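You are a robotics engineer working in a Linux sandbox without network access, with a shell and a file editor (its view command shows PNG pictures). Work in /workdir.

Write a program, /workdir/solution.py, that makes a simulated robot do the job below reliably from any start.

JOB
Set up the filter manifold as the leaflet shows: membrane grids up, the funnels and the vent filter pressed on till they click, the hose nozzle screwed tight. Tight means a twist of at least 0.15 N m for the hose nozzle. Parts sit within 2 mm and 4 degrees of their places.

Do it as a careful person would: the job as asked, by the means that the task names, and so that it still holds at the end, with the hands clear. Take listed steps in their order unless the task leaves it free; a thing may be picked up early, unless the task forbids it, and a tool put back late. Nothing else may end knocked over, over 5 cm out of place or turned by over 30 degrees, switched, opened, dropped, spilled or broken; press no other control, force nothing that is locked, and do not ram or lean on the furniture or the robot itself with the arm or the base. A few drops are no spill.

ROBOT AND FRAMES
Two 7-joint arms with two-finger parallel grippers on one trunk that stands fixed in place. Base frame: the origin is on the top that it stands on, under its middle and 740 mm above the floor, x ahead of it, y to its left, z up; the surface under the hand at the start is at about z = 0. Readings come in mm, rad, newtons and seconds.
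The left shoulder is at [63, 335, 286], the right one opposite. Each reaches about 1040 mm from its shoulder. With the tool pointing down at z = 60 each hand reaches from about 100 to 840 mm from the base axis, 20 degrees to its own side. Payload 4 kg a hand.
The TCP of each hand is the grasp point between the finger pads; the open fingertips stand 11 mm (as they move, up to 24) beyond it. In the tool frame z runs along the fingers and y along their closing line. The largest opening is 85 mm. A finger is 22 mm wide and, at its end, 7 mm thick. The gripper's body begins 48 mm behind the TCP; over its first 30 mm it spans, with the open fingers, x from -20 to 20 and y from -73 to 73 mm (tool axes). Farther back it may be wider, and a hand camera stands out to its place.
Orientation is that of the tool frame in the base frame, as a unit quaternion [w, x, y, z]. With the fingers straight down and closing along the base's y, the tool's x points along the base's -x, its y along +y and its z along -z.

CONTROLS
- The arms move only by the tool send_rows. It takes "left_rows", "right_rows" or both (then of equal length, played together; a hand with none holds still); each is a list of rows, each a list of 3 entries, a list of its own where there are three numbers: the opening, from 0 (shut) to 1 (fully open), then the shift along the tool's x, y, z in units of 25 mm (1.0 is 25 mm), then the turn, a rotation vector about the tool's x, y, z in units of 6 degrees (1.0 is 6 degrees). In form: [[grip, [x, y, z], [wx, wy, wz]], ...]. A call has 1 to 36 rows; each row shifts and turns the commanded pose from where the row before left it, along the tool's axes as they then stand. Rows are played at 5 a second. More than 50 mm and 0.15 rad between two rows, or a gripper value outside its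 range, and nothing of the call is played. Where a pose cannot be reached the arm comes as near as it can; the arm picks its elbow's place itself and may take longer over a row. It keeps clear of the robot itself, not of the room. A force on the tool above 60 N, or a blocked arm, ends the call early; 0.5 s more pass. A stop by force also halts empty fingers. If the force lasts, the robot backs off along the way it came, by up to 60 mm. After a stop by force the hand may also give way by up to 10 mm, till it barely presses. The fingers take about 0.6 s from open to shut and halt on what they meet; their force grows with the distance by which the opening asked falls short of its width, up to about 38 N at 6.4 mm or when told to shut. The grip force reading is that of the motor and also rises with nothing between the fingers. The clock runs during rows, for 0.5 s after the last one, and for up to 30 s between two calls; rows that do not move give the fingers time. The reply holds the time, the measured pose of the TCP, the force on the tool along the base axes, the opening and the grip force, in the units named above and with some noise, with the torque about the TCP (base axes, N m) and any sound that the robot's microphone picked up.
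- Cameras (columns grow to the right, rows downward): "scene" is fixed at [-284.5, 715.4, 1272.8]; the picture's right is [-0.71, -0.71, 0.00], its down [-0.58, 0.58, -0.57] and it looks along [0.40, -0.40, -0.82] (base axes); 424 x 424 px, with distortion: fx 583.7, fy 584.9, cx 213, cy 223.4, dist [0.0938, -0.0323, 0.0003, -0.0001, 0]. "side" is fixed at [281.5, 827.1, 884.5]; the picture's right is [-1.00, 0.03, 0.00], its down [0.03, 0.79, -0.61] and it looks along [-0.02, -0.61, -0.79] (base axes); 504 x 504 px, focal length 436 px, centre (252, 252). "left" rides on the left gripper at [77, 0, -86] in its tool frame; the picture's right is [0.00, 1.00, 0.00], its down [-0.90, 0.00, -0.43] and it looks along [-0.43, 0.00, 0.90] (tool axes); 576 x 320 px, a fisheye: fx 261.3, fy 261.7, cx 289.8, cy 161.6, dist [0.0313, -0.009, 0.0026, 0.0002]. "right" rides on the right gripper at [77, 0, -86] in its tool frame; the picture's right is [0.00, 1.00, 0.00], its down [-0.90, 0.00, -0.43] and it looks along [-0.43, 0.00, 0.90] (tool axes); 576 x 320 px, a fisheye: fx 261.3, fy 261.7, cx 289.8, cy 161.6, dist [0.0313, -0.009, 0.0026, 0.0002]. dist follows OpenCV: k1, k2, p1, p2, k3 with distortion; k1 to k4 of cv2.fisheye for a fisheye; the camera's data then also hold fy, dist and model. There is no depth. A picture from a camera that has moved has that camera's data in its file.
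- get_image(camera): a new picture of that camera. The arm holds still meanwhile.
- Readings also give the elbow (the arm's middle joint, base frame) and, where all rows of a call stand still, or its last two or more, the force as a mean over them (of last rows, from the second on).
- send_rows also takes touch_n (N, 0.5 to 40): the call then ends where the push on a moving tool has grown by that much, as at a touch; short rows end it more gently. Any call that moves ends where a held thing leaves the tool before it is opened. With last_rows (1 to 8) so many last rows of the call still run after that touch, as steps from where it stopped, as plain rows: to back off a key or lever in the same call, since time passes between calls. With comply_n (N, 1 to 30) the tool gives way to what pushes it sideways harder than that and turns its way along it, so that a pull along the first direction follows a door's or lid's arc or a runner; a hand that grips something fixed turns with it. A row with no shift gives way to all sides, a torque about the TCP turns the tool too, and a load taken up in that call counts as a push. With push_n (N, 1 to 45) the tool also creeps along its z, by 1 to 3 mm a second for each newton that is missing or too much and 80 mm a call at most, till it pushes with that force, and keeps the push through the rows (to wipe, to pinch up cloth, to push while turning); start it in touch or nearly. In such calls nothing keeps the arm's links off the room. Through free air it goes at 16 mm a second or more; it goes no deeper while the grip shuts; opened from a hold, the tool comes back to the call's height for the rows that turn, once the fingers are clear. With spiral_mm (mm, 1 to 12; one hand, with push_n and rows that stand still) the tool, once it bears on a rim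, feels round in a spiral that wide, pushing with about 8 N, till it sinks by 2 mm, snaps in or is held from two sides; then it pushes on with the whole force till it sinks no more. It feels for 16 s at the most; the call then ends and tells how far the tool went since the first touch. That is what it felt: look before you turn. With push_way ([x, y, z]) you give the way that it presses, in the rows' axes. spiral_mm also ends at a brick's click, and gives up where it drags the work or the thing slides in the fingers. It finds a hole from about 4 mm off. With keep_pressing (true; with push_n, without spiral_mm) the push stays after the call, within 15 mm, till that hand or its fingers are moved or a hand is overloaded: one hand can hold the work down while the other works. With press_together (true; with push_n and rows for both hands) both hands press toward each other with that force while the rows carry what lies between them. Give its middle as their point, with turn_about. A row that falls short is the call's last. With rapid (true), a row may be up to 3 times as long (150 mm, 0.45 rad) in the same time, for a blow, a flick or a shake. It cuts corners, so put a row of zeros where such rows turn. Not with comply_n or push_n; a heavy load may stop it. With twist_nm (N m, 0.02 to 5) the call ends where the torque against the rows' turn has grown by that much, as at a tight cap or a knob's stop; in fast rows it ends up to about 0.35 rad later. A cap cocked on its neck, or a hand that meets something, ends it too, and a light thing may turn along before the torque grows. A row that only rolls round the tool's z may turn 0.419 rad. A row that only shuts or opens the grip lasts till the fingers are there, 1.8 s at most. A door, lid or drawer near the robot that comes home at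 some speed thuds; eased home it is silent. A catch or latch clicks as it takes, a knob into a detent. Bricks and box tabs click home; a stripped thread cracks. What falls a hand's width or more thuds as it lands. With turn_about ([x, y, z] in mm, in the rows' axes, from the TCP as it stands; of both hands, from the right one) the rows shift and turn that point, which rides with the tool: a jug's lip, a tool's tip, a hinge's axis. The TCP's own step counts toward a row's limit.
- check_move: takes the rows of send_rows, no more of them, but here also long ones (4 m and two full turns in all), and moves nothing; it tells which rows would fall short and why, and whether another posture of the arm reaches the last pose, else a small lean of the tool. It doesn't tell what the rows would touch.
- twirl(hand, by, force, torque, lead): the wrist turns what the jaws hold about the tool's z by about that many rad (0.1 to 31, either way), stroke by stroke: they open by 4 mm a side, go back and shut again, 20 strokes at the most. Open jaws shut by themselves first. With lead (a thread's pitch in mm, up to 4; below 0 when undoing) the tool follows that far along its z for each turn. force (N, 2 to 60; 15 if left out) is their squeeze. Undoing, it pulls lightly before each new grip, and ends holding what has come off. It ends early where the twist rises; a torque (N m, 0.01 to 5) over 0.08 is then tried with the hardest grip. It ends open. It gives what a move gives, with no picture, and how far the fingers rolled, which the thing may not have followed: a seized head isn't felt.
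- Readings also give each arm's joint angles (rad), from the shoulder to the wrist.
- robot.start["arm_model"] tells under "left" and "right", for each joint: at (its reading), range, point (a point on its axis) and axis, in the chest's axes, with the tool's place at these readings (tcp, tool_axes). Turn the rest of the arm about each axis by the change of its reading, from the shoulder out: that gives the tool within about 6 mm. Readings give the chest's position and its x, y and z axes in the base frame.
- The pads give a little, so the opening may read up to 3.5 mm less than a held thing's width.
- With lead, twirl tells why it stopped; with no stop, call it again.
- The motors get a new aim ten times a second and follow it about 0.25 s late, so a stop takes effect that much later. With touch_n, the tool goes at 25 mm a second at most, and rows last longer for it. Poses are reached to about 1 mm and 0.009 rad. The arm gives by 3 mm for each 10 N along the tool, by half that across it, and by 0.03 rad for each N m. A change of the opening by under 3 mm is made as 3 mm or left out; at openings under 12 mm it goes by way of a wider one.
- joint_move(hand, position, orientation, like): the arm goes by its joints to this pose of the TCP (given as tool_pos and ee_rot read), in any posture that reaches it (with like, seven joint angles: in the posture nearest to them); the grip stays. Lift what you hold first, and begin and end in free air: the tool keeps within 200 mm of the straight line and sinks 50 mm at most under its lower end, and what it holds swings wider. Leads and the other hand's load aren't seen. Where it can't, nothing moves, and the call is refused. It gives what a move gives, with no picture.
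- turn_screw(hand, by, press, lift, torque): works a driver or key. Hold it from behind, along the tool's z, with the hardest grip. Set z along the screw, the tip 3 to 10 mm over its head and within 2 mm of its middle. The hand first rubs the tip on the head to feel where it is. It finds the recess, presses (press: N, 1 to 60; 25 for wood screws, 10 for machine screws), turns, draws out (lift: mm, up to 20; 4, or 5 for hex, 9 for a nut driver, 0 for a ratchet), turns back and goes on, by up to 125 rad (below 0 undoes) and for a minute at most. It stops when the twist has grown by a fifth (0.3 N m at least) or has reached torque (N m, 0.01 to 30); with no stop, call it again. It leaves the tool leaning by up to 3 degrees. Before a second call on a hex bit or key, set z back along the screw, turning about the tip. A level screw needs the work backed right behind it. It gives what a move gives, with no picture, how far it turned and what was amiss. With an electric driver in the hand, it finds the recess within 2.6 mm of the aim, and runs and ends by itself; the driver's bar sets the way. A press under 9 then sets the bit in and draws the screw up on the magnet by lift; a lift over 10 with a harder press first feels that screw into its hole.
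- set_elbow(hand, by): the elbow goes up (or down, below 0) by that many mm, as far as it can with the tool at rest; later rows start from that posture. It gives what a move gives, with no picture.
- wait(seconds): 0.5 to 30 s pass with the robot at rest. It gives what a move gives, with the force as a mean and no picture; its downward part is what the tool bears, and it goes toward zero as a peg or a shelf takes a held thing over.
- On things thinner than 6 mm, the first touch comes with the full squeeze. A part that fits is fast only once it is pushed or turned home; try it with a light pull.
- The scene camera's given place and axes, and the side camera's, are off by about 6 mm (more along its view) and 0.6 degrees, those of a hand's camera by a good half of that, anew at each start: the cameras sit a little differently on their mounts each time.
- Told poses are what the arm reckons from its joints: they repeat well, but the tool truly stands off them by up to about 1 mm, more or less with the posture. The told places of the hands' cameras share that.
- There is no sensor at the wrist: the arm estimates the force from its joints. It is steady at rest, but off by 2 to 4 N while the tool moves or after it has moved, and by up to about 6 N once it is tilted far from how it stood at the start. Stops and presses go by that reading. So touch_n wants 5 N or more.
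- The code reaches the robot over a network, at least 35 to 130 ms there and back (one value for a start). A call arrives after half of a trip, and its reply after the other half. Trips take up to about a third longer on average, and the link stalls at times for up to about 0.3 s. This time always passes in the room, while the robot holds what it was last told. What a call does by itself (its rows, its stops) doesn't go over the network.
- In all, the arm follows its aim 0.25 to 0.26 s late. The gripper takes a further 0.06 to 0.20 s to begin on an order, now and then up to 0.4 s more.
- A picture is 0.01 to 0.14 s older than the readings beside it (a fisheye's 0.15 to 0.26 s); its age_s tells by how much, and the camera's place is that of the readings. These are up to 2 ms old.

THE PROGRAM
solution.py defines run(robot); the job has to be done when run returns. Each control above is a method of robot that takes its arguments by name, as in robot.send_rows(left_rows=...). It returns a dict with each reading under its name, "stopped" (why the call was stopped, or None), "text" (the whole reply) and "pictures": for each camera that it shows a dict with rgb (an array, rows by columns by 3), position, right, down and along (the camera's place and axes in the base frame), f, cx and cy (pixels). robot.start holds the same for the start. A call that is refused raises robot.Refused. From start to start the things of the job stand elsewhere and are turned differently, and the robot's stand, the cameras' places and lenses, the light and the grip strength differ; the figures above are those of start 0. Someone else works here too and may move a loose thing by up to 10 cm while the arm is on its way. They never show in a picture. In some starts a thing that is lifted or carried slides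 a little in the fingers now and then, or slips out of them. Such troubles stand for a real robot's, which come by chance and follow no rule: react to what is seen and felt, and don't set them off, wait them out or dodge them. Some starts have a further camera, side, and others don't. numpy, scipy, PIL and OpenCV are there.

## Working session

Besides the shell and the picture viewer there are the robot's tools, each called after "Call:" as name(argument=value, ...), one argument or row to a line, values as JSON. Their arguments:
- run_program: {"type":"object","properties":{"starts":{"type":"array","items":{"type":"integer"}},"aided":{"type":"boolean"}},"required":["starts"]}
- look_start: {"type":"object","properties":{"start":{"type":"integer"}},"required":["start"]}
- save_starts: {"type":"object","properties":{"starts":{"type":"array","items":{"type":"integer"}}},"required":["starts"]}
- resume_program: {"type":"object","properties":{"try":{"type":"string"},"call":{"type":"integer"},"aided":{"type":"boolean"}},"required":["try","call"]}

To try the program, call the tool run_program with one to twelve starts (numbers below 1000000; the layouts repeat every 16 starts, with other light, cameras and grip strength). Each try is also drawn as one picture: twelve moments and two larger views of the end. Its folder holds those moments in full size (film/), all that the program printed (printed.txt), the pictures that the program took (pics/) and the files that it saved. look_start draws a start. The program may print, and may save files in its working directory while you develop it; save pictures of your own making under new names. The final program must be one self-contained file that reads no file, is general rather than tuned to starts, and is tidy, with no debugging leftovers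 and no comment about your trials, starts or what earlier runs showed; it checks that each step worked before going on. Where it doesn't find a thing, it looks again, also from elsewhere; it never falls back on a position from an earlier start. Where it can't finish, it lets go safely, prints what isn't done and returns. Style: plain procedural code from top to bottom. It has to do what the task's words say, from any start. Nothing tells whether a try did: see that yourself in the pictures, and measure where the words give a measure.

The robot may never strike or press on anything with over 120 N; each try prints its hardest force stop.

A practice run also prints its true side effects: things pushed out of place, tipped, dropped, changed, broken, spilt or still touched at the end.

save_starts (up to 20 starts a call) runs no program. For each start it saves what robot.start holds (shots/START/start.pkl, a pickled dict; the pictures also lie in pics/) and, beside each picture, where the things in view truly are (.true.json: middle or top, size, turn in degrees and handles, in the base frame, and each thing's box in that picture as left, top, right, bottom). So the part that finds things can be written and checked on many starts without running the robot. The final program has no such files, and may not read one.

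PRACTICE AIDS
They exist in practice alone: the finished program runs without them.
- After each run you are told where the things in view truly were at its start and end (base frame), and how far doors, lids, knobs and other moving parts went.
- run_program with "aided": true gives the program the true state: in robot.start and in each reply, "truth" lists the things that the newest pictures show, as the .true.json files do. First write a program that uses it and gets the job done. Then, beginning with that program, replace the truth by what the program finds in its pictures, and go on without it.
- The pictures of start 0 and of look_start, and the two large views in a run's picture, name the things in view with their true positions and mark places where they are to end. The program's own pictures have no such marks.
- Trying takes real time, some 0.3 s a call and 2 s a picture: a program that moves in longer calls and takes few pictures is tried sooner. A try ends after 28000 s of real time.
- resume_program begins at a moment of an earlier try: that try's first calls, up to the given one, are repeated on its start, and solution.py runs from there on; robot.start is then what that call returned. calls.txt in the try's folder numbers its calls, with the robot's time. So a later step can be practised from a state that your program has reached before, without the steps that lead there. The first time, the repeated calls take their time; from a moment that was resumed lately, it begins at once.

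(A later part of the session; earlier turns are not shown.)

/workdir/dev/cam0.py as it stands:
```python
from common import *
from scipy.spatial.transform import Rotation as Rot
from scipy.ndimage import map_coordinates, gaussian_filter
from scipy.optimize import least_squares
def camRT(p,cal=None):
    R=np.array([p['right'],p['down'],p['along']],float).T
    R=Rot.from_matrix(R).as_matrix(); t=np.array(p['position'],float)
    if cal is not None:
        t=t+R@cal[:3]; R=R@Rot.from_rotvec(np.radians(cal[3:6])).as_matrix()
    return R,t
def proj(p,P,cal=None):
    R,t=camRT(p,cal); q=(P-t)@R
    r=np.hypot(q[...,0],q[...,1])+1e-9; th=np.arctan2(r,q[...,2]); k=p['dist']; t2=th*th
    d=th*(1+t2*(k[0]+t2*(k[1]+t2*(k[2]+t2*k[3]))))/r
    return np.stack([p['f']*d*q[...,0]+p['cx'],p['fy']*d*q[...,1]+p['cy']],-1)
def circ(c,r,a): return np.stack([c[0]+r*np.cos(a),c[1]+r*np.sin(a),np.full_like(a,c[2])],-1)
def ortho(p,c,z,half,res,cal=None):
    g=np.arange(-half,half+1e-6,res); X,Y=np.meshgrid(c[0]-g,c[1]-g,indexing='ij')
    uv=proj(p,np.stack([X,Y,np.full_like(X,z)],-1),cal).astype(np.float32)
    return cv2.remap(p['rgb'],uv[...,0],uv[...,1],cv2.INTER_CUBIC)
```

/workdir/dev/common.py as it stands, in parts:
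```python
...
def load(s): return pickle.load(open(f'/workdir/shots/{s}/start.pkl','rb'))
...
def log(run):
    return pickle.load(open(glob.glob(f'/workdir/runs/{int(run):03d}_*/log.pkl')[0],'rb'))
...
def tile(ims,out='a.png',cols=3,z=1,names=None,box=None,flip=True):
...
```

Call:
run_program(
  starts=[24,25,26,27,28,29,30,31],
  aided=true,
)

```text
start 24: the program ran to its end; ended at 111 s after 43 calls; force stops 0; side effects: none; picture: runs/010_start24/film.png
truly, at the start (base frame, mm): steel manifold middle [236.0, 109.0, 51.0], turned -87.0 degrees; rubber bung middle [296.0, 379.0, 15.0], turned -75.0 degrees; rubber bung middle [174.0, 358.0, 15.0], turned -91.0 degrees; rubber bung middle [361.0, 479.0, 15.0], turned -73.0 degrees; filter base middle [361.0, 379.0, 28.0], turned -90.0 degrees; filter base middle [361.0, 314.0, 28.0], turned -90.0 degrees; filter base middle [361.0, 249.0, 28.0], turned -90.0 degrees; membrane disc middle [423.0, -143.0, 25.0], turned -70.0 degrees; membrane disc middle [445.0, -204.0, 25.0], turned -70.0 degrees; membrane disc middle [467.0, -266.0, 25.0], turned -70.0 degrees; filter funnel middle [227.0, -154.0, 34.0], turned -84.0 degrees; filter funnel middle [275.0, -248.0, 34.0], turned -60.0 degrees; filter funnel middle [191.0, -335.0, 34.0], turned -100.0 degrees; vent filter middle [247.0, 576.0, 28.0], turned -92.0 degrees; hose nozzle middle [363.0, -69.0, 21.0], turned -64.0 degrees; leaflet middle [541.0, 182.0, 133.0], turned -95.0 degrees
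truly, at the end (base frame, mm): steel manifold middle [236.0, 109.0, 51.0], turned -87.0 degrees; rubber bung middle [296.0, 379.0, 15.0], turned -75.0 degrees; rubber bung middle [174.0, 358.0, 15.0], turned -91.0 degrees; rubber bung middle [361.0, 479.0, 15.0], turned -73.0 degrees; filter base middle [361.0, 379.0, 28.0], turned -90.0 degrees; filter base middle [361.0, 314.0, 28.0], turned -90.0 degrees; filter base middle [361.0, 249.0, 28.0], turned -90.0 degrees; membrane disc middle [423.0, -143.0, 25.0], turned -70.0 degrees; membrane disc middle [445.0, -204.0, 25.0], turned -70.0 degrees; membrane disc middle [467.0, -266.0, 25.0], turned -70.0 degrees; filter funnel middle [227.0, -154.0, 34.0], turned -84.0 degrees; filter funnel middle [275.0, -248.0, 34.0], turned -60.0 degrees; filter funnel middle [191.0, -335.0, 34.0], turned -100.0 degrees; vent filter middle [247.0, 576.0, 28.0], turned -92.0 degrees; hose nozzle middle [363.0, -69.0, 21.0], turned -64.0 degrees; vent block middle [247.0, 576.0, 9.0], turned -92.0 degrees
calls 44 pics 20 cpu 0

start 25: the program ran to its end; ended at 99 s after 40 calls; force stops 0; side effects: none; picture: runs/010_start25/film.png
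truly, at the start (base frame, mm): steel manifold middle [191.0, -135.0, 51.0], turned -96.0 degrees; rubber bung middle [83.0, 41.0, 15.0], turned -101.0 degrees; rubber bung middle [74.0, 180.0, 15.0], turned -126.0 degrees; rubber bung middle [174.0, 163.0, 15.0], turned -74.0 degrees; filter base middle [315.0, 282.0, 28.0], turned -101.0 degrees; filter base middle [302.0, 218.0, 28.0], turned -101.0 degrees; filter base middle [290.0, 154.0, 28.0], turned -101.0 degrees; membrane disc middle [288.0, -445.0, 25.0], turned -99.0 degrees; membrane disc middle [277.0, -509.0, 25.0], turned -99.0 degrees; membrane disc middle [266.0, -573.0, 25.0], turned -99.0 degrees; filter funnel middle [74.0, -424.0, 34.0], turned -85.0 degrees; filter funnel middle [160.0, -476.0, 34.0], turned -96.0 degrees; filter funnel middle [129.0, -624.0, 34.0], turned -107.0 degrees; vent filter middle [202.0, 325.0, 28.0], turned -67.0 degrees; hose nozzle middle [306.0, -310.0, 21.0], turned -75.0 degrees; leaflet middle [482.0, -253.0, 133.0], turned -98.0 degrees
truly, at the end (base frame, mm): steel manifold middle [191.0, -135.0, 51.0], turned -96.0 degrees; rubber bung middle [83.0, 41.0, 15.0], turned -101.0 degrees; rubber bung middle [74.0, 180.0, 15.0], turned -126.0 degrees; rubber bung middle [174.0, 163.0, 15.0], turned -74.0 degrees; filter base middle [315.0, 282.0, 28.0], turned -101.0 degrees; filter base middle [302.0, 218.0, 28.0], turned -101.0 degrees; filter base middle [290.0, 154.0, 28.0], turned -101.0 degrees; membrane disc middle [288.0, -445.0, 25.0], turned -99.0 degrees; membrane disc middle [277.0, -509.0, 25.0], turned -99.0 degrees; membrane disc middle [266.0, -573.0, 25.0], turned -99.0 degrees; filter funnel middle [74.0, -424.0, 34.0], turned -85.0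 degrees; filter funnel middle [160.0, -476.0, 34.0], turned -96.0 degrees; filter funnel middle [129.0, -624.0, 34.0], turned -107.0 degrees; vent filter middle [202.0, 325.0, 28.0], turned -67.0 degrees; hose nozzle middle [306.0, -310.0, 21.0], turned -75.0 degrees; membrane rest middle [277.0, -509.0, 11.0], turned -99.0 degrees
calls 41 pics 18 cpu 0

start 26: the program ran to its end; ended at 98 s after 39 calls; force stops 0; side effects: none; picture: runs/010_start26/film.png
truly, at the start (base frame, mm): steel manifold middle [217.0, 5.0, 51.0], turned -88.0 degrees; rubber bung middle [233.0, 267.0, 15.0], turned -67.0 degrees; rubber bung middle [195.0, 333.0, 15.0], turned -106.0 degrees; rubber bung middle [230.0, 392.0, 15.0], turned -90.0 degrees; filter base middle [325.0, 450.0, 28.0], turned -64.0 degrees; filter base middle [353.0, 391.0, 28.0], turned -64.0 degrees; filter base middle [381.0, 333.0, 28.0], turned -64.0 degrees; membrane disc middle [355.0, -292.0, 25.0], turned -76.0 degrees; membrane disc middle [371.0, -355.0, 25.0], turned -76.0 degrees; membrane disc middle [387.0, -418.0, 25.0], turned -76.0 degrees; filter funnel middle [348.0, -166.0, 34.0], turned -93.0 degrees; filter funnel middle [205.0, -258.0, 34.0], turned -99.0 degrees; filter funnel middle [179.0, -358.0, 34.0], turned -120.0 degrees; vent filter middle [217.0, 455.0, 28.0], turned -79.0 degrees; hose nozzle middle [396.0, -93.0, 21.0], turned -95.0 degrees; leaflet middle [555.0, -37.0, 133.0], turned -83.0 degrees
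truly, at the end (base frame, mm): steel manifold middle [217.0, 5.0, 51.0], turned -88.0 degrees; rubber bung middle [233.0, 267.0, 15.0], turned -67.0 degrees; rubber bung middle [195.0, 333.0, 15.0], turned -106.0 degrees; rubber bung middle [230.0, 392.0, 15.0], turned -90.0 degrees; filter base middle [325.0, 450.0, 28.0], turned -64.0 degrees; filter base middle [353.0, 391.0, 28.0], turned -64.0 degrees; filter base middle [381.0, 333.0, 28.0], turned -64.0 degrees; membrane disc middle [355.0, -292.0, 25.0], turned -76.0 degrees; membrane disc middle [371.0, -355.0, 25.0], turned -76.0 degrees; membrane disc middle [387.0, -418.0, 25.0], turned -76.0 degrees; filter funnel middle [348.0, -166.0, 34.0], turned -93.0 degrees; filter funnel middle [205.0, -258.0, 34.0], turned -99.0 degrees; filter funnel middle [179.0, -358.0, 34.0], turned -120.0 degrees; vent filter middle [217.0, 455.0, 28.0], turned -79.0 degrees; hose nozzle middle [396.0, -93.0, 21.0], turned -95.0 degrees; vent block middle [217.0, 455.0, 9.0], turned -79.0 degrees
calls 40 pics 18 cpu 0

start 27: the program ran to its end; ended at 93 s after 37 calls; force stops 0; side effects: none; picture: runs/010_start27/film.png
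truly, at the start (base frame, mm): steel manifold middle [230.0, -2.0, 51.0], turned -92.0 degrees; rubber bung middle [124.0, 228.0, 15.0], turned -96.0 degrees; rubber bung middle [173.0, 290.0, 15.0], turned -94.0 degrees; rubber bung middle [193.0, 370.0, 15.0], turned -85.0 degrees; filter base middle [327.0, 385.0, 28.0], turned -98.0 degrees; filter base middle [319.0, 320.0, 28.0], turned -98.0 degrees; filter base middle [310.0, 256.0, 28.0], turned -98.0 degrees; membrane disc middle [355.0, -285.0, 25.0], turned -89.0 degrees; membrane disc middle [356.0, -350.0, 25.0], turned -89.0 degrees; membrane disc middle [357.0, -415.0, 25.0], turned -89.0 degrees; filter funnel middle [265.0, -264.0, 34.0], turned -92.0 degrees; filter funnel middle [170.0, -293.0, 34.0], turned -75.0 degrees; filter funnel middle [224.0, -465.0, 34.0], turned -61.0 degrees; vent filter middle [125.0, 453.0, 28.0], turned -93.0 degrees; hose nozzle middle [359.0, -91.0, 21.0], turned -98.0 degrees; leaflet middle [555.0, -97.0, 133.0], turned -75.0 degrees
truly, at the end (base frame, mm): steel manifold middle [230.0, -2.0, 51.0], turned -92.0 degrees; rubber bung middle [124.0, 228.0, 15.0], turned -96.0 degrees; rubber bung middle [173.0, 290.0, 15.0], turned -94.0 degrees; rubber bung middle [193.0, 370.0, 15.0], turned -85.0 degrees; filter base middle [327.0, 385.0, 28.0], turned -98.0 degrees; filter base middle [319.0, 320.0, 28.0], turned -98.0 degrees; filter base middle [310.0, 256.0, 28.0], turned -98.0 degrees; membrane disc middle [355.0, -285.0, 25.0], turned -89.0 degrees; membrane disc middle [356.0, -350.0, 25.0], turned -89.0 degrees; membrane disc middle [357.0, -415.0, 25.0], turned -89.0 degrees; filter funnel middle [265.0, -264.0, 34.0], turned -92.0 degrees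; filter funnel middle [170.0, -293.0, 34.0], turned -75.0 degrees; filter funnel middle [224.0, -465.0, 34.0], turned -61.0 degrees; vent filter middle [125.0, 453.0, 28.0], turned -93.0 degrees; hose nozzle middle [359.0, -91.0, 21.0], turned -98.0 degrees; vent block middle [125.0, 453.0, 9.0], turned -93.0 degrees
calls 38 pics 17 cpu 0

start 28: the program ran to its end; ended at 116 s after 43 calls; force stops 0; side effects: none; picture: runs/010_start28/film.png
truly, at the start (base frame, mm): steel manifold middle [231.0, -199.0, 51.0], turned -87.0 degrees; rubber bung middle [358.0, -37.0, 15.0], turned -63.0 degrees; rubber bung middle [227.0, 109.0, 15.0], turned -73.0 degrees; rubber bung middle [127.0, 139.0, 15.0], turned -91.0 degrees; filter base middle [319.0, 236.0, 28.0], turned -54.0 degrees; filter base middle [357.0, 184.0, 28.0], turned -54.0 degrees; filter base middle [396.0, 132.0, 28.0], turned -54.0 degrees; membrane disc middle [381.0, -482.0, 25.0], turned -53.0 degrees; membrane disc middle [420.0, -534.0, 25.0], turned -53.0 degrees; membrane disc middle [459.0, -585.0, 25.0], turned -53.0 degrees; filter funnel middle [260.0, -467.0, 34.0], turned -104.0 degrees; filter funnel middle [137.0, -504.0, 34.0], turned -65.0 degrees; filter funnel middle [150.0, -644.0, 34.0], turned -102.0 degrees; vent filter middle [220.0, 297.0, 28.0], turned -108.0 degrees; hose nozzle middle [324.0, -320.0, 21.0], turned -81.0 degrees; leaflet middle [574.0, -158.0, 133.0], turned -74.0 degrees
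truly, at the end (base frame, mm): steel manifold middle [231.0, -199.0, 51.0], turned -87.0 degrees; rubber bung middle [358.0, -37.0, 15.0], turned -63.0 degrees; rubber bung middle [227.0, 109.0, 15.0], turned -73.0 degrees; rubber bung middle [127.0, 139.0, 15.0], turned -91.0 degrees; filter base middle [319.0, 236.0, 28.0], turned -54.0 degrees; filter base middle [357.0, 184.0, 28.0], turned -54.0 degrees; filter base middle [396.0, 132.0, 28.0], turned -54.0 degrees; membrane disc middle [381.0, -482.0, 25.0], turned -53.0 degrees; membrane disc middle [420.0, -534.0, 25.0], turned -53.0 degrees; membrane disc middle [459.0, -585.0, 25.0], turned -53.0 degrees; filter funnel middle [260.0, -467.0, 34.0], turned -104.0 degrees; filter funnel middle [137.0, -504.0, 34.0], turned -65.0 degrees; filter funnel middle [150.0, -644.0, 34.0], turned -102.0 degrees; vent filter middle [220.0, 297.0, 28.0], turned -108.0 degrees; hose nozzle middle [324.0, -320.0, 21.0], turned -81.0 degrees; membrane rest middle [420.0, -534.0, 11.0], turned -53.0 degrees
calls 44 pics 19 cpu 0

start 29: the program ran to its end; ended at 109 s after 44 calls; force stops 0; side effects: none; picture: runs/010_start29/film.png
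truly, at the start (base frame, mm): steel manifold middle [259.0, 212.0, 51.0], turned -95.0 degrees; rubber bung middle [258.0, 469.0, 15.0], turned -117.0 degrees; rubber bung middle [123.0, 439.0, 15.0], turned -104.0 degrees; rubber bung middle [185.0, 603.0, 15.0], turned -96.0 degrees; filter base middle [328.0, 649.0, 28.0], turned -72.0 degrees; filter base middle [348.0, 588.0, 28.0], turned -72.0 degrees; filter base middle [368.0, 526.0, 28.0], turned -72.0 degrees; membrane disc middle [388.0, -59.0, 25.0], turned -100.0 degrees; membrane disc middle [376.0, -123.0, 25.0], turned -100.0 degrees; membrane disc middle [365.0, -187.0, 25.0], turned -100.0 degrees; filter funnel middle [109.0, -8.0, 34.0], turned -81.0 degrees; filter funnel middle [160.0, -112.0, 34.0], turned -88.0 degrees; filter funnel middle [296.0, -272.0, 34.0], turned -71.0 degrees; vent filter middle [97.0, 669.0, 28.0], turned -107.0 degrees; hose nozzle middle [408.0, 138.0, 21.0], turned -82.0 degrees; drying block middle [348.0, 588.0, 13.0], turned -72.0 degrees
truly, at the end (base frame, mm): steel manifold middle [259.0, 212.0, 51.0], turned -95.0 degrees; rubber bung middle [258.0, 469.0, 15.0], turned -117.0 degrees; rubber bung middle [123.0, 439.0, 15.0], turned -104.0 degrees; rubber bung middle [185.0, 603.0, 15.0], turned -96.0 degrees; filter base middle [328.0, 649.0, 28.0], turned -72.0 degrees; filter base middle [348.0, 588.0, 28.0], turned -72.0 degrees; filter base middle [368.0, 526.0, 28.0], turned -72.0 degrees; membrane disc middle [388.0, -59.0, 25.0], turned -100.0 degrees; membrane disc middle [376.0, -123.0, 25.0], turned -100.0 degrees; membrane disc middle [365.0, -187.0, 25.0], turned -100.0 degrees; filter funnel middle [109.0, -8.0, 34.0], turned -81.0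 degrees; filter funnel middle [160.0, -112.0, 34.0], turned -88.0 degrees; filter funnel middle [296.0, -272.0, 34.0], turned -71.0 degrees; vent filter middle [97.0, 669.0, 28.0], turned -107.0 degrees; hose nozzle middle [408.0, 138.0, 21.0], turned -82.0 degrees; vent block middle [97.0, 669.0, 9.0], turned -107.0 degrees
go r [ 174. -641.  328.  -70.   -0.    0.] [ 4.1 -0.8 -1.6  0.2 -0.1  0.1] [-80.   4. -10.  99.   1.  78.  -0.] [  59. -357.  706.]  ["right joints allow a turn about the tool's z of: [2.967, -3.142]"]
calls 45 pics 20 cpu 0

start 30: the program ran to its end; ended at 107 s after 41 calls; force stops 0; side effects: none; picture: runs/010_start30/film.png
truly, at the start (base frame, mm): steel manifold middle [252.0, 98.0, 51.0], turned -87.0 degrees; rubber bung middle [364.0, 285.0, 15.0], turned -128.0 degrees; rubber bung middle [202.0, 401.0, 15.0], turned -98.0 degrees; rubber bung middle [259.0, 532.0, 15.0], turned -94.0 degrees; filter base middle [388.0, 544.0, 28.0], turned -109.0 degrees; filter base middle [367.0, 482.0, 28.0], turned -109.0 degrees; filter base middle [347.0, 421.0, 28.0], turned -109.0 degrees; membrane disc middle [364.0, -188.0, 25.0], turned -97.0 degrees; membrane disc middle [357.0, -252.0, 25.0], turned -97.0 degrees; membrane disc middle [349.0, -317.0, 25.0], turned -97.0 degrees; filter funnel middle [106.0, -28.0, 34.0], turned -122.0 degrees; filter funnel middle [117.0, -197.0, 34.0], turned -126.0 degrees; filter funnel middle [175.0, -310.0, 34.0], turned -54.0 degrees; vent filter middle [155.0, 479.0, 28.0], turned -58.0 degrees; hose nozzle middle [362.0, -79.0, 21.0], turned -97.0 degrees; drying block middle [367.0, 482.0, 13.0], turned -109.0 degrees
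truly, at the end (base frame, mm): steel manifold middle [252.0, 98.0, 51.0], turned -87.0 degrees; rubber bung middle [364.0, 285.0, 15.0], turned -128.0 degrees; rubber bung middle [202.0, 401.0, 15.0], turned -98.0 degrees; rubber bung middle [259.0, 532.0, 15.0], turned -94.0 degrees; filter base middle [388.0, 544.0, 28.0], turned -109.0 degrees; filter base middle [367.0, 482.0, 28.0], turned -109.0 degrees; filter base middle [347.0, 421.0, 28.0], turned -109.0 degrees; membrane disc middle [364.0, -188.0, 25.0], turned -97.0 degrees; membrane disc middle [357.0, -252.0, 25.0], turned -97.0 degrees; membrane disc middle [349.0, -317.0, 25.0], turned -97.0 degrees; filter funnel middle [106.0, -28.0, 34.0], turned -122.0 degrees; filter funnel middle [117.0, -197.0, 34.0], turned -126.0 degrees; filter funnel middle [175.0, -310.0, 34.0], turned -54.0 degrees; vent filter middle [155.0, 479.0, 28.0], turned -58.0 degrees; hose nozzle middle [362.0, -79.0, 21.0], turned -97.0 degrees; vent block middle [155.0, 479.0, 9.0], turned -58.0 degrees
calls 42 pics 18 cpu 0

start 31: the program ran to its end; ended at 105 s after 41 calls; force stops 0; side effects: none; picture: runs/010_start31/film.png
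truly, at the start (base frame, mm): steel manifold middle [207.0, 110.0, 51.0], turned -84.0 degrees; rubber bung middle [260.0, 361.0, 15.0], turned -78.0 degrees; rubber bung middle [284.0, 458.0, 15.0], turned -67.0 degrees; rubber bung middle [282.0, 538.0, 15.0], turned -53.0 degrees; filter base middle [373.0, 476.0, 28.0], turned -92.0 degrees; filter base middle [370.0, 411.0, 28.0], turned -92.0 degrees; filter base middle [367.0, 346.0, 28.0], turned -92.0 degrees; membrane disc middle [464.0, -184.0, 25.0], turned -125.0 degrees; membrane disc middle [427.0, -237.0, 25.0], turned -125.0 degrees; membrane disc middle [390.0, -290.0, 25.0], turned -125.0 degrees; filter funnel middle [271.0, -160.0, 34.0], turned -87.0 degrees; filter funnel middle [160.0, -204.0, 34.0], turned -56.0 degrees; filter funnel middle [205.0, -335.0, 34.0], turned -65.0 degrees; vent filter middle [130.0, 499.0, 28.0], turned -79.0 degrees; hose nozzle middle [397.0, -31.0, 21.0], turned -85.0 degrees; drying block middle [370.0, 411.0, 13.0], turned -92.0 degrees
truly, at the end (base frame, mm): steel manifold middle [207.0, 110.0, 51.0], turned -84.0 degrees; rubber bung middle [260.0, 361.0, 15.0], turned -78.0 degrees; rubber bung middle [284.0, 458.0, 15.0], turned -67.0 degrees; rubber bung middle [282.0, 538.0, 15.0], turned -53.0 degrees; filter base middle [373.0, 476.0, 28.0], turned -92.0 degrees; filter base middle [370.0, 411.0, 28.0], turned -92.0 degrees; filter base middle [367.0, 346.0, 28.0], turned -92.0 degrees; membrane disc middle [464.0, -184.0, 25.0], turned -125.0 degrees; membrane disc middle [427.0, -237.0, 25.0], turned -125.0 degrees; membrane disc middle [390.0, -290.0, 25.0], turned -125.0 degrees; filter funnel middle [271.0, -160.0, 34.0], turned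 -87.0 degrees; filter funnel middle [160.0, -204.0, 34.0], turned -56.0 degrees; filter funnel middle [205.0, -335.0, 34.0], turned -65.0 degrees; vent filter middle [130.0, 499.0, 28.0], turned -79.0 degrees; hose nozzle middle [397.0, -31.0, 21.0], turned -85.0 degrees; vent block middle [130.0, 499.0, 9.0], turned -79.0 degrees
calls 42 pics 19 cpu 0
```

```bash
cd /workdir/dev; python - <<'E'
from common import *
L=pickle.load(open('/workdir/runs/009_start23/log.pkl','rb'))
for i,l in enumerate(L):
    if 'truth' in l[2] and l[0]=='get_image':
        print(i,L[i-1][2].get('left_tool_pos'),[(t['centre'],t['tilt']) for t in l[2]['truth'] if 'bung' in t['name'] and t['centre'][1] not in (461,604)])
E
```

```text
3 [290.5, 109.9, 320.7] [([291.0, 514.0, 15.0], 0)]
5 [290.6, 330.4, 319.9] [([291.0, 514.0, 15.0], 0)]
7 [260.8, 540.1, 319.5] [([291.0, 514.0, 15.0], 0)]
9 [260.8, 539.8, 319.4] [([291.0, 514.0, 15.0], 0)]
11 [260.7, 539.9, 319.4] [([291.0, 514.0, 15.0], 0)]
13 [260.8, 539.8, 319.4] [([291.0, 514.0, 15.0], 0)]
15 [260.8, 539.8, 319.4] [([291.0, 514.0, 15.0], 0)]
17 [260.8, 539.8, 319.4] [([291.0, 514.0, 15.0], 0)]
19 [260.8, 539.8, 319.4] [([291.0, 514.0, 15.0], 0)]
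21 [260.8, 539.8, 319.4] [([291.0, 514.0, 15.0], 0)]
23 [260.8, 539.8, 319.4] [([291.0, 514.0, 15.0], 0)]
25 [260.8, 539.8, 319.4] [([291.0, 514.0, 15.0], 0)]
27 [260.8, 539.8, 319.4] [([291.0, 514.0, 15.0], 0)]
30 [207.2, 113.6, 166.8] [([291.0, 514.0, 15.0], 0)]
32 [206.9, 115.9, 164.4] [([291.0, 514.0, 15.0], 0)]
34 [206.4, 114.1, 165.5] [([291.0, 514.0, 15.0], 0)]
36 [205.9, 114.2, 164.5] [([291.0, 514.0, 15.0], 0)]
38 [290.6, 513.1, 100.3] [([214.0, 510.0, 17.0], 90)]
40 [358.1, 503.8, 121.6] [([214.0, 510.0, 17.0], 90)]
42 [252.7, 690.2, 120.1] [([214.0, 510.0, 17.0], 90)]
```

```bash
cd /workdir/dev; python - <<'E'
from common import *
L=pickle.load(open('/workdir/runs/009_start23/log.pkl','rb'))
tile([L[i][2]['pictures']['left']['rgb'] for i in (7,38,40,42)],cols=2,z=1.5)
print([t for t in L[38][2]['truth'] if 'bung' in t['name']])
print(L[37][2]['text'])
E
cat ../runs/009_start23/printed.txt
```

```text
[{'name': 'rubber bung', 'centre': [214.0, 510.0, 17.0], 'size': [35.0, 33.0, 30.0], 'yaw': -84.0, 'tilt': 90, 'foot_top_z': [0.0, 33.0]}, {'name': 'rubber bung', 'centre': [112.0, 461.0, 15.0], 'size': [35.0, 33.0, 30.0], 'yaw': -88.0, 'tilt': 0, 'foot_top_z': [0.0, 30.0]}, {'name': 'rubber bung', 'centre': [335.0, 604.0, 15.0], 'size': [35.0, 33.0, 30.0], 'yaw': -73.0, 'tilt': 0, 'foot_top_z': [0.0, 30.0]}]
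time_s: 91.4
left_tool_pos: [290.6, 513.1, 100.3]
left_ee_rot: [0.0, 0.944, 0.33, 0.002]
left_force: [0.4, -0.1, 0.0]
left_mean force: [0.71, -0.02, -0.62]
left_moment: [-0.12, 0.04, 0.16]
left_grip_width: 85.2
left_gripper_force: 0.2
left_joint angles: [1.504, -1.058, 1.515, 2.318, 1.15, 1.265, -1.304]
left_elbow: [48.0, 694.1, 498.2]
right_tool_pos: [171.7, -640.7, 328.1]
right_ee_rot: [0.0, 0.82, -0.572, -0.001]
right_force: [1.7, -1.1, -1.0]
right_mean force: [1.72, -1.05, -0.96]
right_moment: [0.25, 0.21, 0.0]
right_grip_width: 85.2
right_gripper_force: 0.1
right_joint angles: [-0.96, 0.051, 0.286, 1.74, -0.014, 1.354, 0.03]
right_elbow: [69.1, -352.0, 706.0]
left joints allow a turn about the tool's z of: [4.712, -2.967]
chest position: [-0.1, -0.0, 285.9]
chest axes: [[1.0, 0.0, 0.0], [0.0, 1.0, 0.0], [0.0, 0.0, 1.0]]
calls 44 pics 20 cpu 0
```

View /workdir/v/a.png

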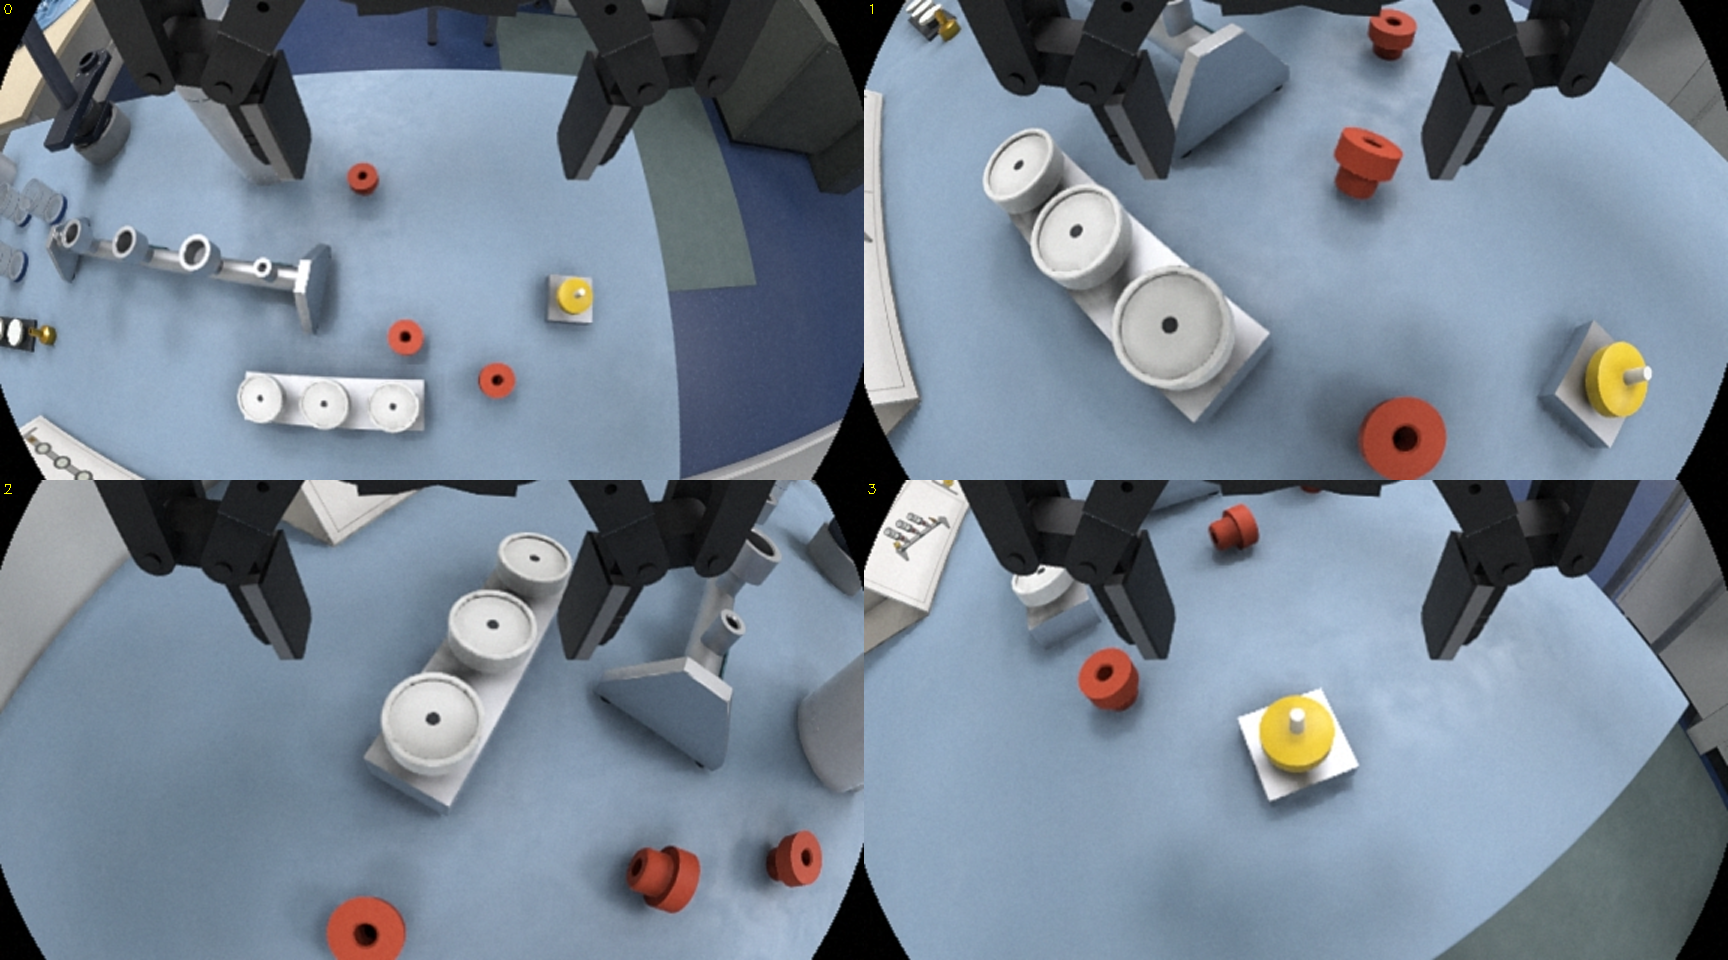

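```bash
cd /workdir/dev; cat >> common.py <<'E'
def slog(s,run=None):
    return pickle.load(open(sorted(glob.glob(f'/workdir/runs/{"*" if run is None else "%03d"%run}_start{s}/log.pkl'))[-1],'rb'))
E
cat > col.py <<'E'
from cam0 import *
spec={'rubber bung':(12,30),'vent filter':(13,32),'hose nozzle':(9,16),'filter base':(13,48),'membrane disc':(12,28),'filter funnel':(27,3)}
np.set_printoptions(precision=2,suppress=True,linewidth=200)
for s in range(16,32):
    L=slog(s,9 if s<24 else 10); P=[(list(l[2]['pictures'].values())[0],l[2]['truth'],l[1]['camera']) for l in L if l[0]=='get_image']
    out={};tab={'left':[],'right':[]}
    for p,T,h in P:
        g=np.stack(np.meshgrid(np.arange(60,420,10.),np.arange(-400,400,10.),[0.]),-1).reshape(-1,3); uv=proj(p,g).round().astype(int); ok=(uv[:,0]>30)&(uv[:,0]<546)&(uv[:,1]>0)&(uv[:,1]<200)
        t=np.median(p['rgb'][uv[ok,1],uv[ok,0]],0); t=np.median(p['rgb'][:200,60:516].reshape(-1,3),0) if ok.sum()<100 else t; tab[h].append(t)
        for th in T:
            if th['name'] in spec:
                r,z=spec[th['name']]; uv=proj(p,circ([*th['centre'][:2],z],r,np.linspace(0,6.28,24))).round().astype(int)
                if uv[:,0].min()<130 or uv[:,0].max()>450 or uv[:,1].min()<0 or uv[:,1].max()>200: continue
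                c=p['rgb'][uv[:,1],uv[:,0]]/t
                if 'funnel' in th['name']: c=c[np.argsort(c[:,0])[:4]]
                out.setdefault(th['name'],[]).append(np.median(c,0))
    print(s,np.median(tab['left'],0),np.median(tab['right'],0),np.ptp(np.array(tab['left'])[:,1]),*[np.median(out.get(k,[np.zeros(3)]),0) for k in spec])
E
python col.py
```

```text
16 [117.5 139.5 149. ] [103. 119. 127.] 17.0 [1.24 0.56 0.38] [1.64 1.21 0.39] [1.02 0.69 0.23] [1.61 1.4  1.21] [1.77 1.57 1.35] [0.42 0.46 0.51]
17 [101.  119.  134.5] [ 93.5 105.5 117. ] 27.0 [1.45 0.62 0.44] [1.74 1.28 0.4 ] [1.02 0.73 0.3 ] [1.88 1.63 1.41] [1.91 1.71 1.46] [0.57 0.58 0.59]
18 [141.5 157.5 168. ] [151. 164. 174.] 30.0 [1.29 0.56 0.39] [1.71 1.3  0.45] [0.89 0.76 0.47] [1.69 1.49 1.33] [1.52 1.39 1.27] [0.65 0.67 0.71]
19 [137.  152.5 166.5] [116. 136. 151.] 41.0 [1.45 0.58 0.39] [1.65 1.24 0.4 ] [1.04 0.7  0.21] [1.69 1.48 1.32] [1.84 1.62 1.4 ] [0.22 0.28 0.37]
20 [128. 145. 159.] [122. 143. 159.] 45.0 [1.39 0.58 0.4 ] [1.59 1.21 0.38] [1.05 0.71 0.24] [1.67 1.47 1.3 ] [1.76 1.57 1.37] [0.42 0.45 0.5 ]
21 [114.  130.5 140.5] [115.  130.  138.5] 35.0 [1.26 0.48 0.32] [1.69 1.26 0.35] [1.   0.67 0.22] [1.64 1.41 1.23] [1.85 1.64 1.41] [0.31 0.34 0.38]
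22 [111.  136.5 149.5] [102.5 123.  136.5] 22.0 [1.37 0.57 0.4 ] [1.55 1.15 0.4 ] [0.96 0.68 0.27] [1.64 1.42 1.24] [1.72 1.51 1.32] [0.41 0.45 0.5 ]
23 [135.5 154.5 174. ] [167.5 181.  197.5] 42.0 [1.41 0.54 0.36] [1.63 1.23 0.36] [1.03 0.72 0.25] [1.62 1.42 1.25] [1.53 1.4  1.26] [0.4  0.45 0.55]
24 [113.5 123.5 127.5] [119.5 134.  142. ] 31.0 [1.37 0.53 0.36] [1.62 1.21 0.39] [1.02 0.71 0.24] [1.83 1.6  1.41] [1.85 1.65 1.42] [0.65 0.65 0.64]
25 [114. 132. 138.] [106.  122.  126.5] 32.0 [1.39 0.55 0.36] [1.68 1.27 0.45] [1.12 0.75 0.21] [1.81 1.57 1.4 ] [2.06 1.85 1.6 ] [0.37 0.42 0.49]
26 [101.5 116.  132.5] [102. 115. 130.] 20.0 [1.54 0.59 0.42] [1.8  1.31 0.4 ] [1.02 0.7  0.21] [1.76 1.51 1.32] [1.8  1.61 1.38] [0.3  0.36 0.46]
27 [118.5  139.   154.75] [113. 125. 135.] 22.0 [1.14 0.56 0.4 ] [0. 0. 0.] [1.09 0.75 0.24] [1.84 1.6  1.4 ] [1.84 1.65 1.41] [0.33 0.36 0.43]
28 [121. 136. 142.] [107.5 124.5 135.5] 27.0 [1.41 0.5  0.34] [1.76 1.3  0.44] [1.   0.69 0.23] [1.74 1.53 1.35] [1.95 1.75 1.52] [0.4  0.45 0.53]
29 [117.5 130.5 138. ] [104.5 120.5 132.5] 19.0 [1.35 0.54 0.37] [1.78 1.28 0.31] [0.93 0.65 0.23] [1.76 1.51 1.31] [1.86 1.65 1.41] [0.62 0.62 0.63]
30 [ 97. 114. 129.] [ 94. 113. 127.] 29.0 [1.43 0.59 0.39] [1.66 1.21 0.44] [1.01 0.7  0.25] [1.66 1.48 1.28] [1.76 1.55 1.34] [0.26 0.3  0.4 ]
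31 [106. 128. 139.] [110.5 128.  135. ] 48.0 [1.39 0.53 0.36] [1.48 1.11 0.33] [1.07 0.72 0.23] [1.68 1.46 1.28] [1.72 1.53 1.32] [0.7  0.67 0.65]
numpy/_core/fromnumeric.py:3860: RuntimeWarning: Mean of empty slice.
  return _methods._mean(a, axis=axis, dtype=dtype,
numpy/_core/_methods.py:136: RuntimeWarning: invalid value encountered in divide
  ret = um.true_divide(
```

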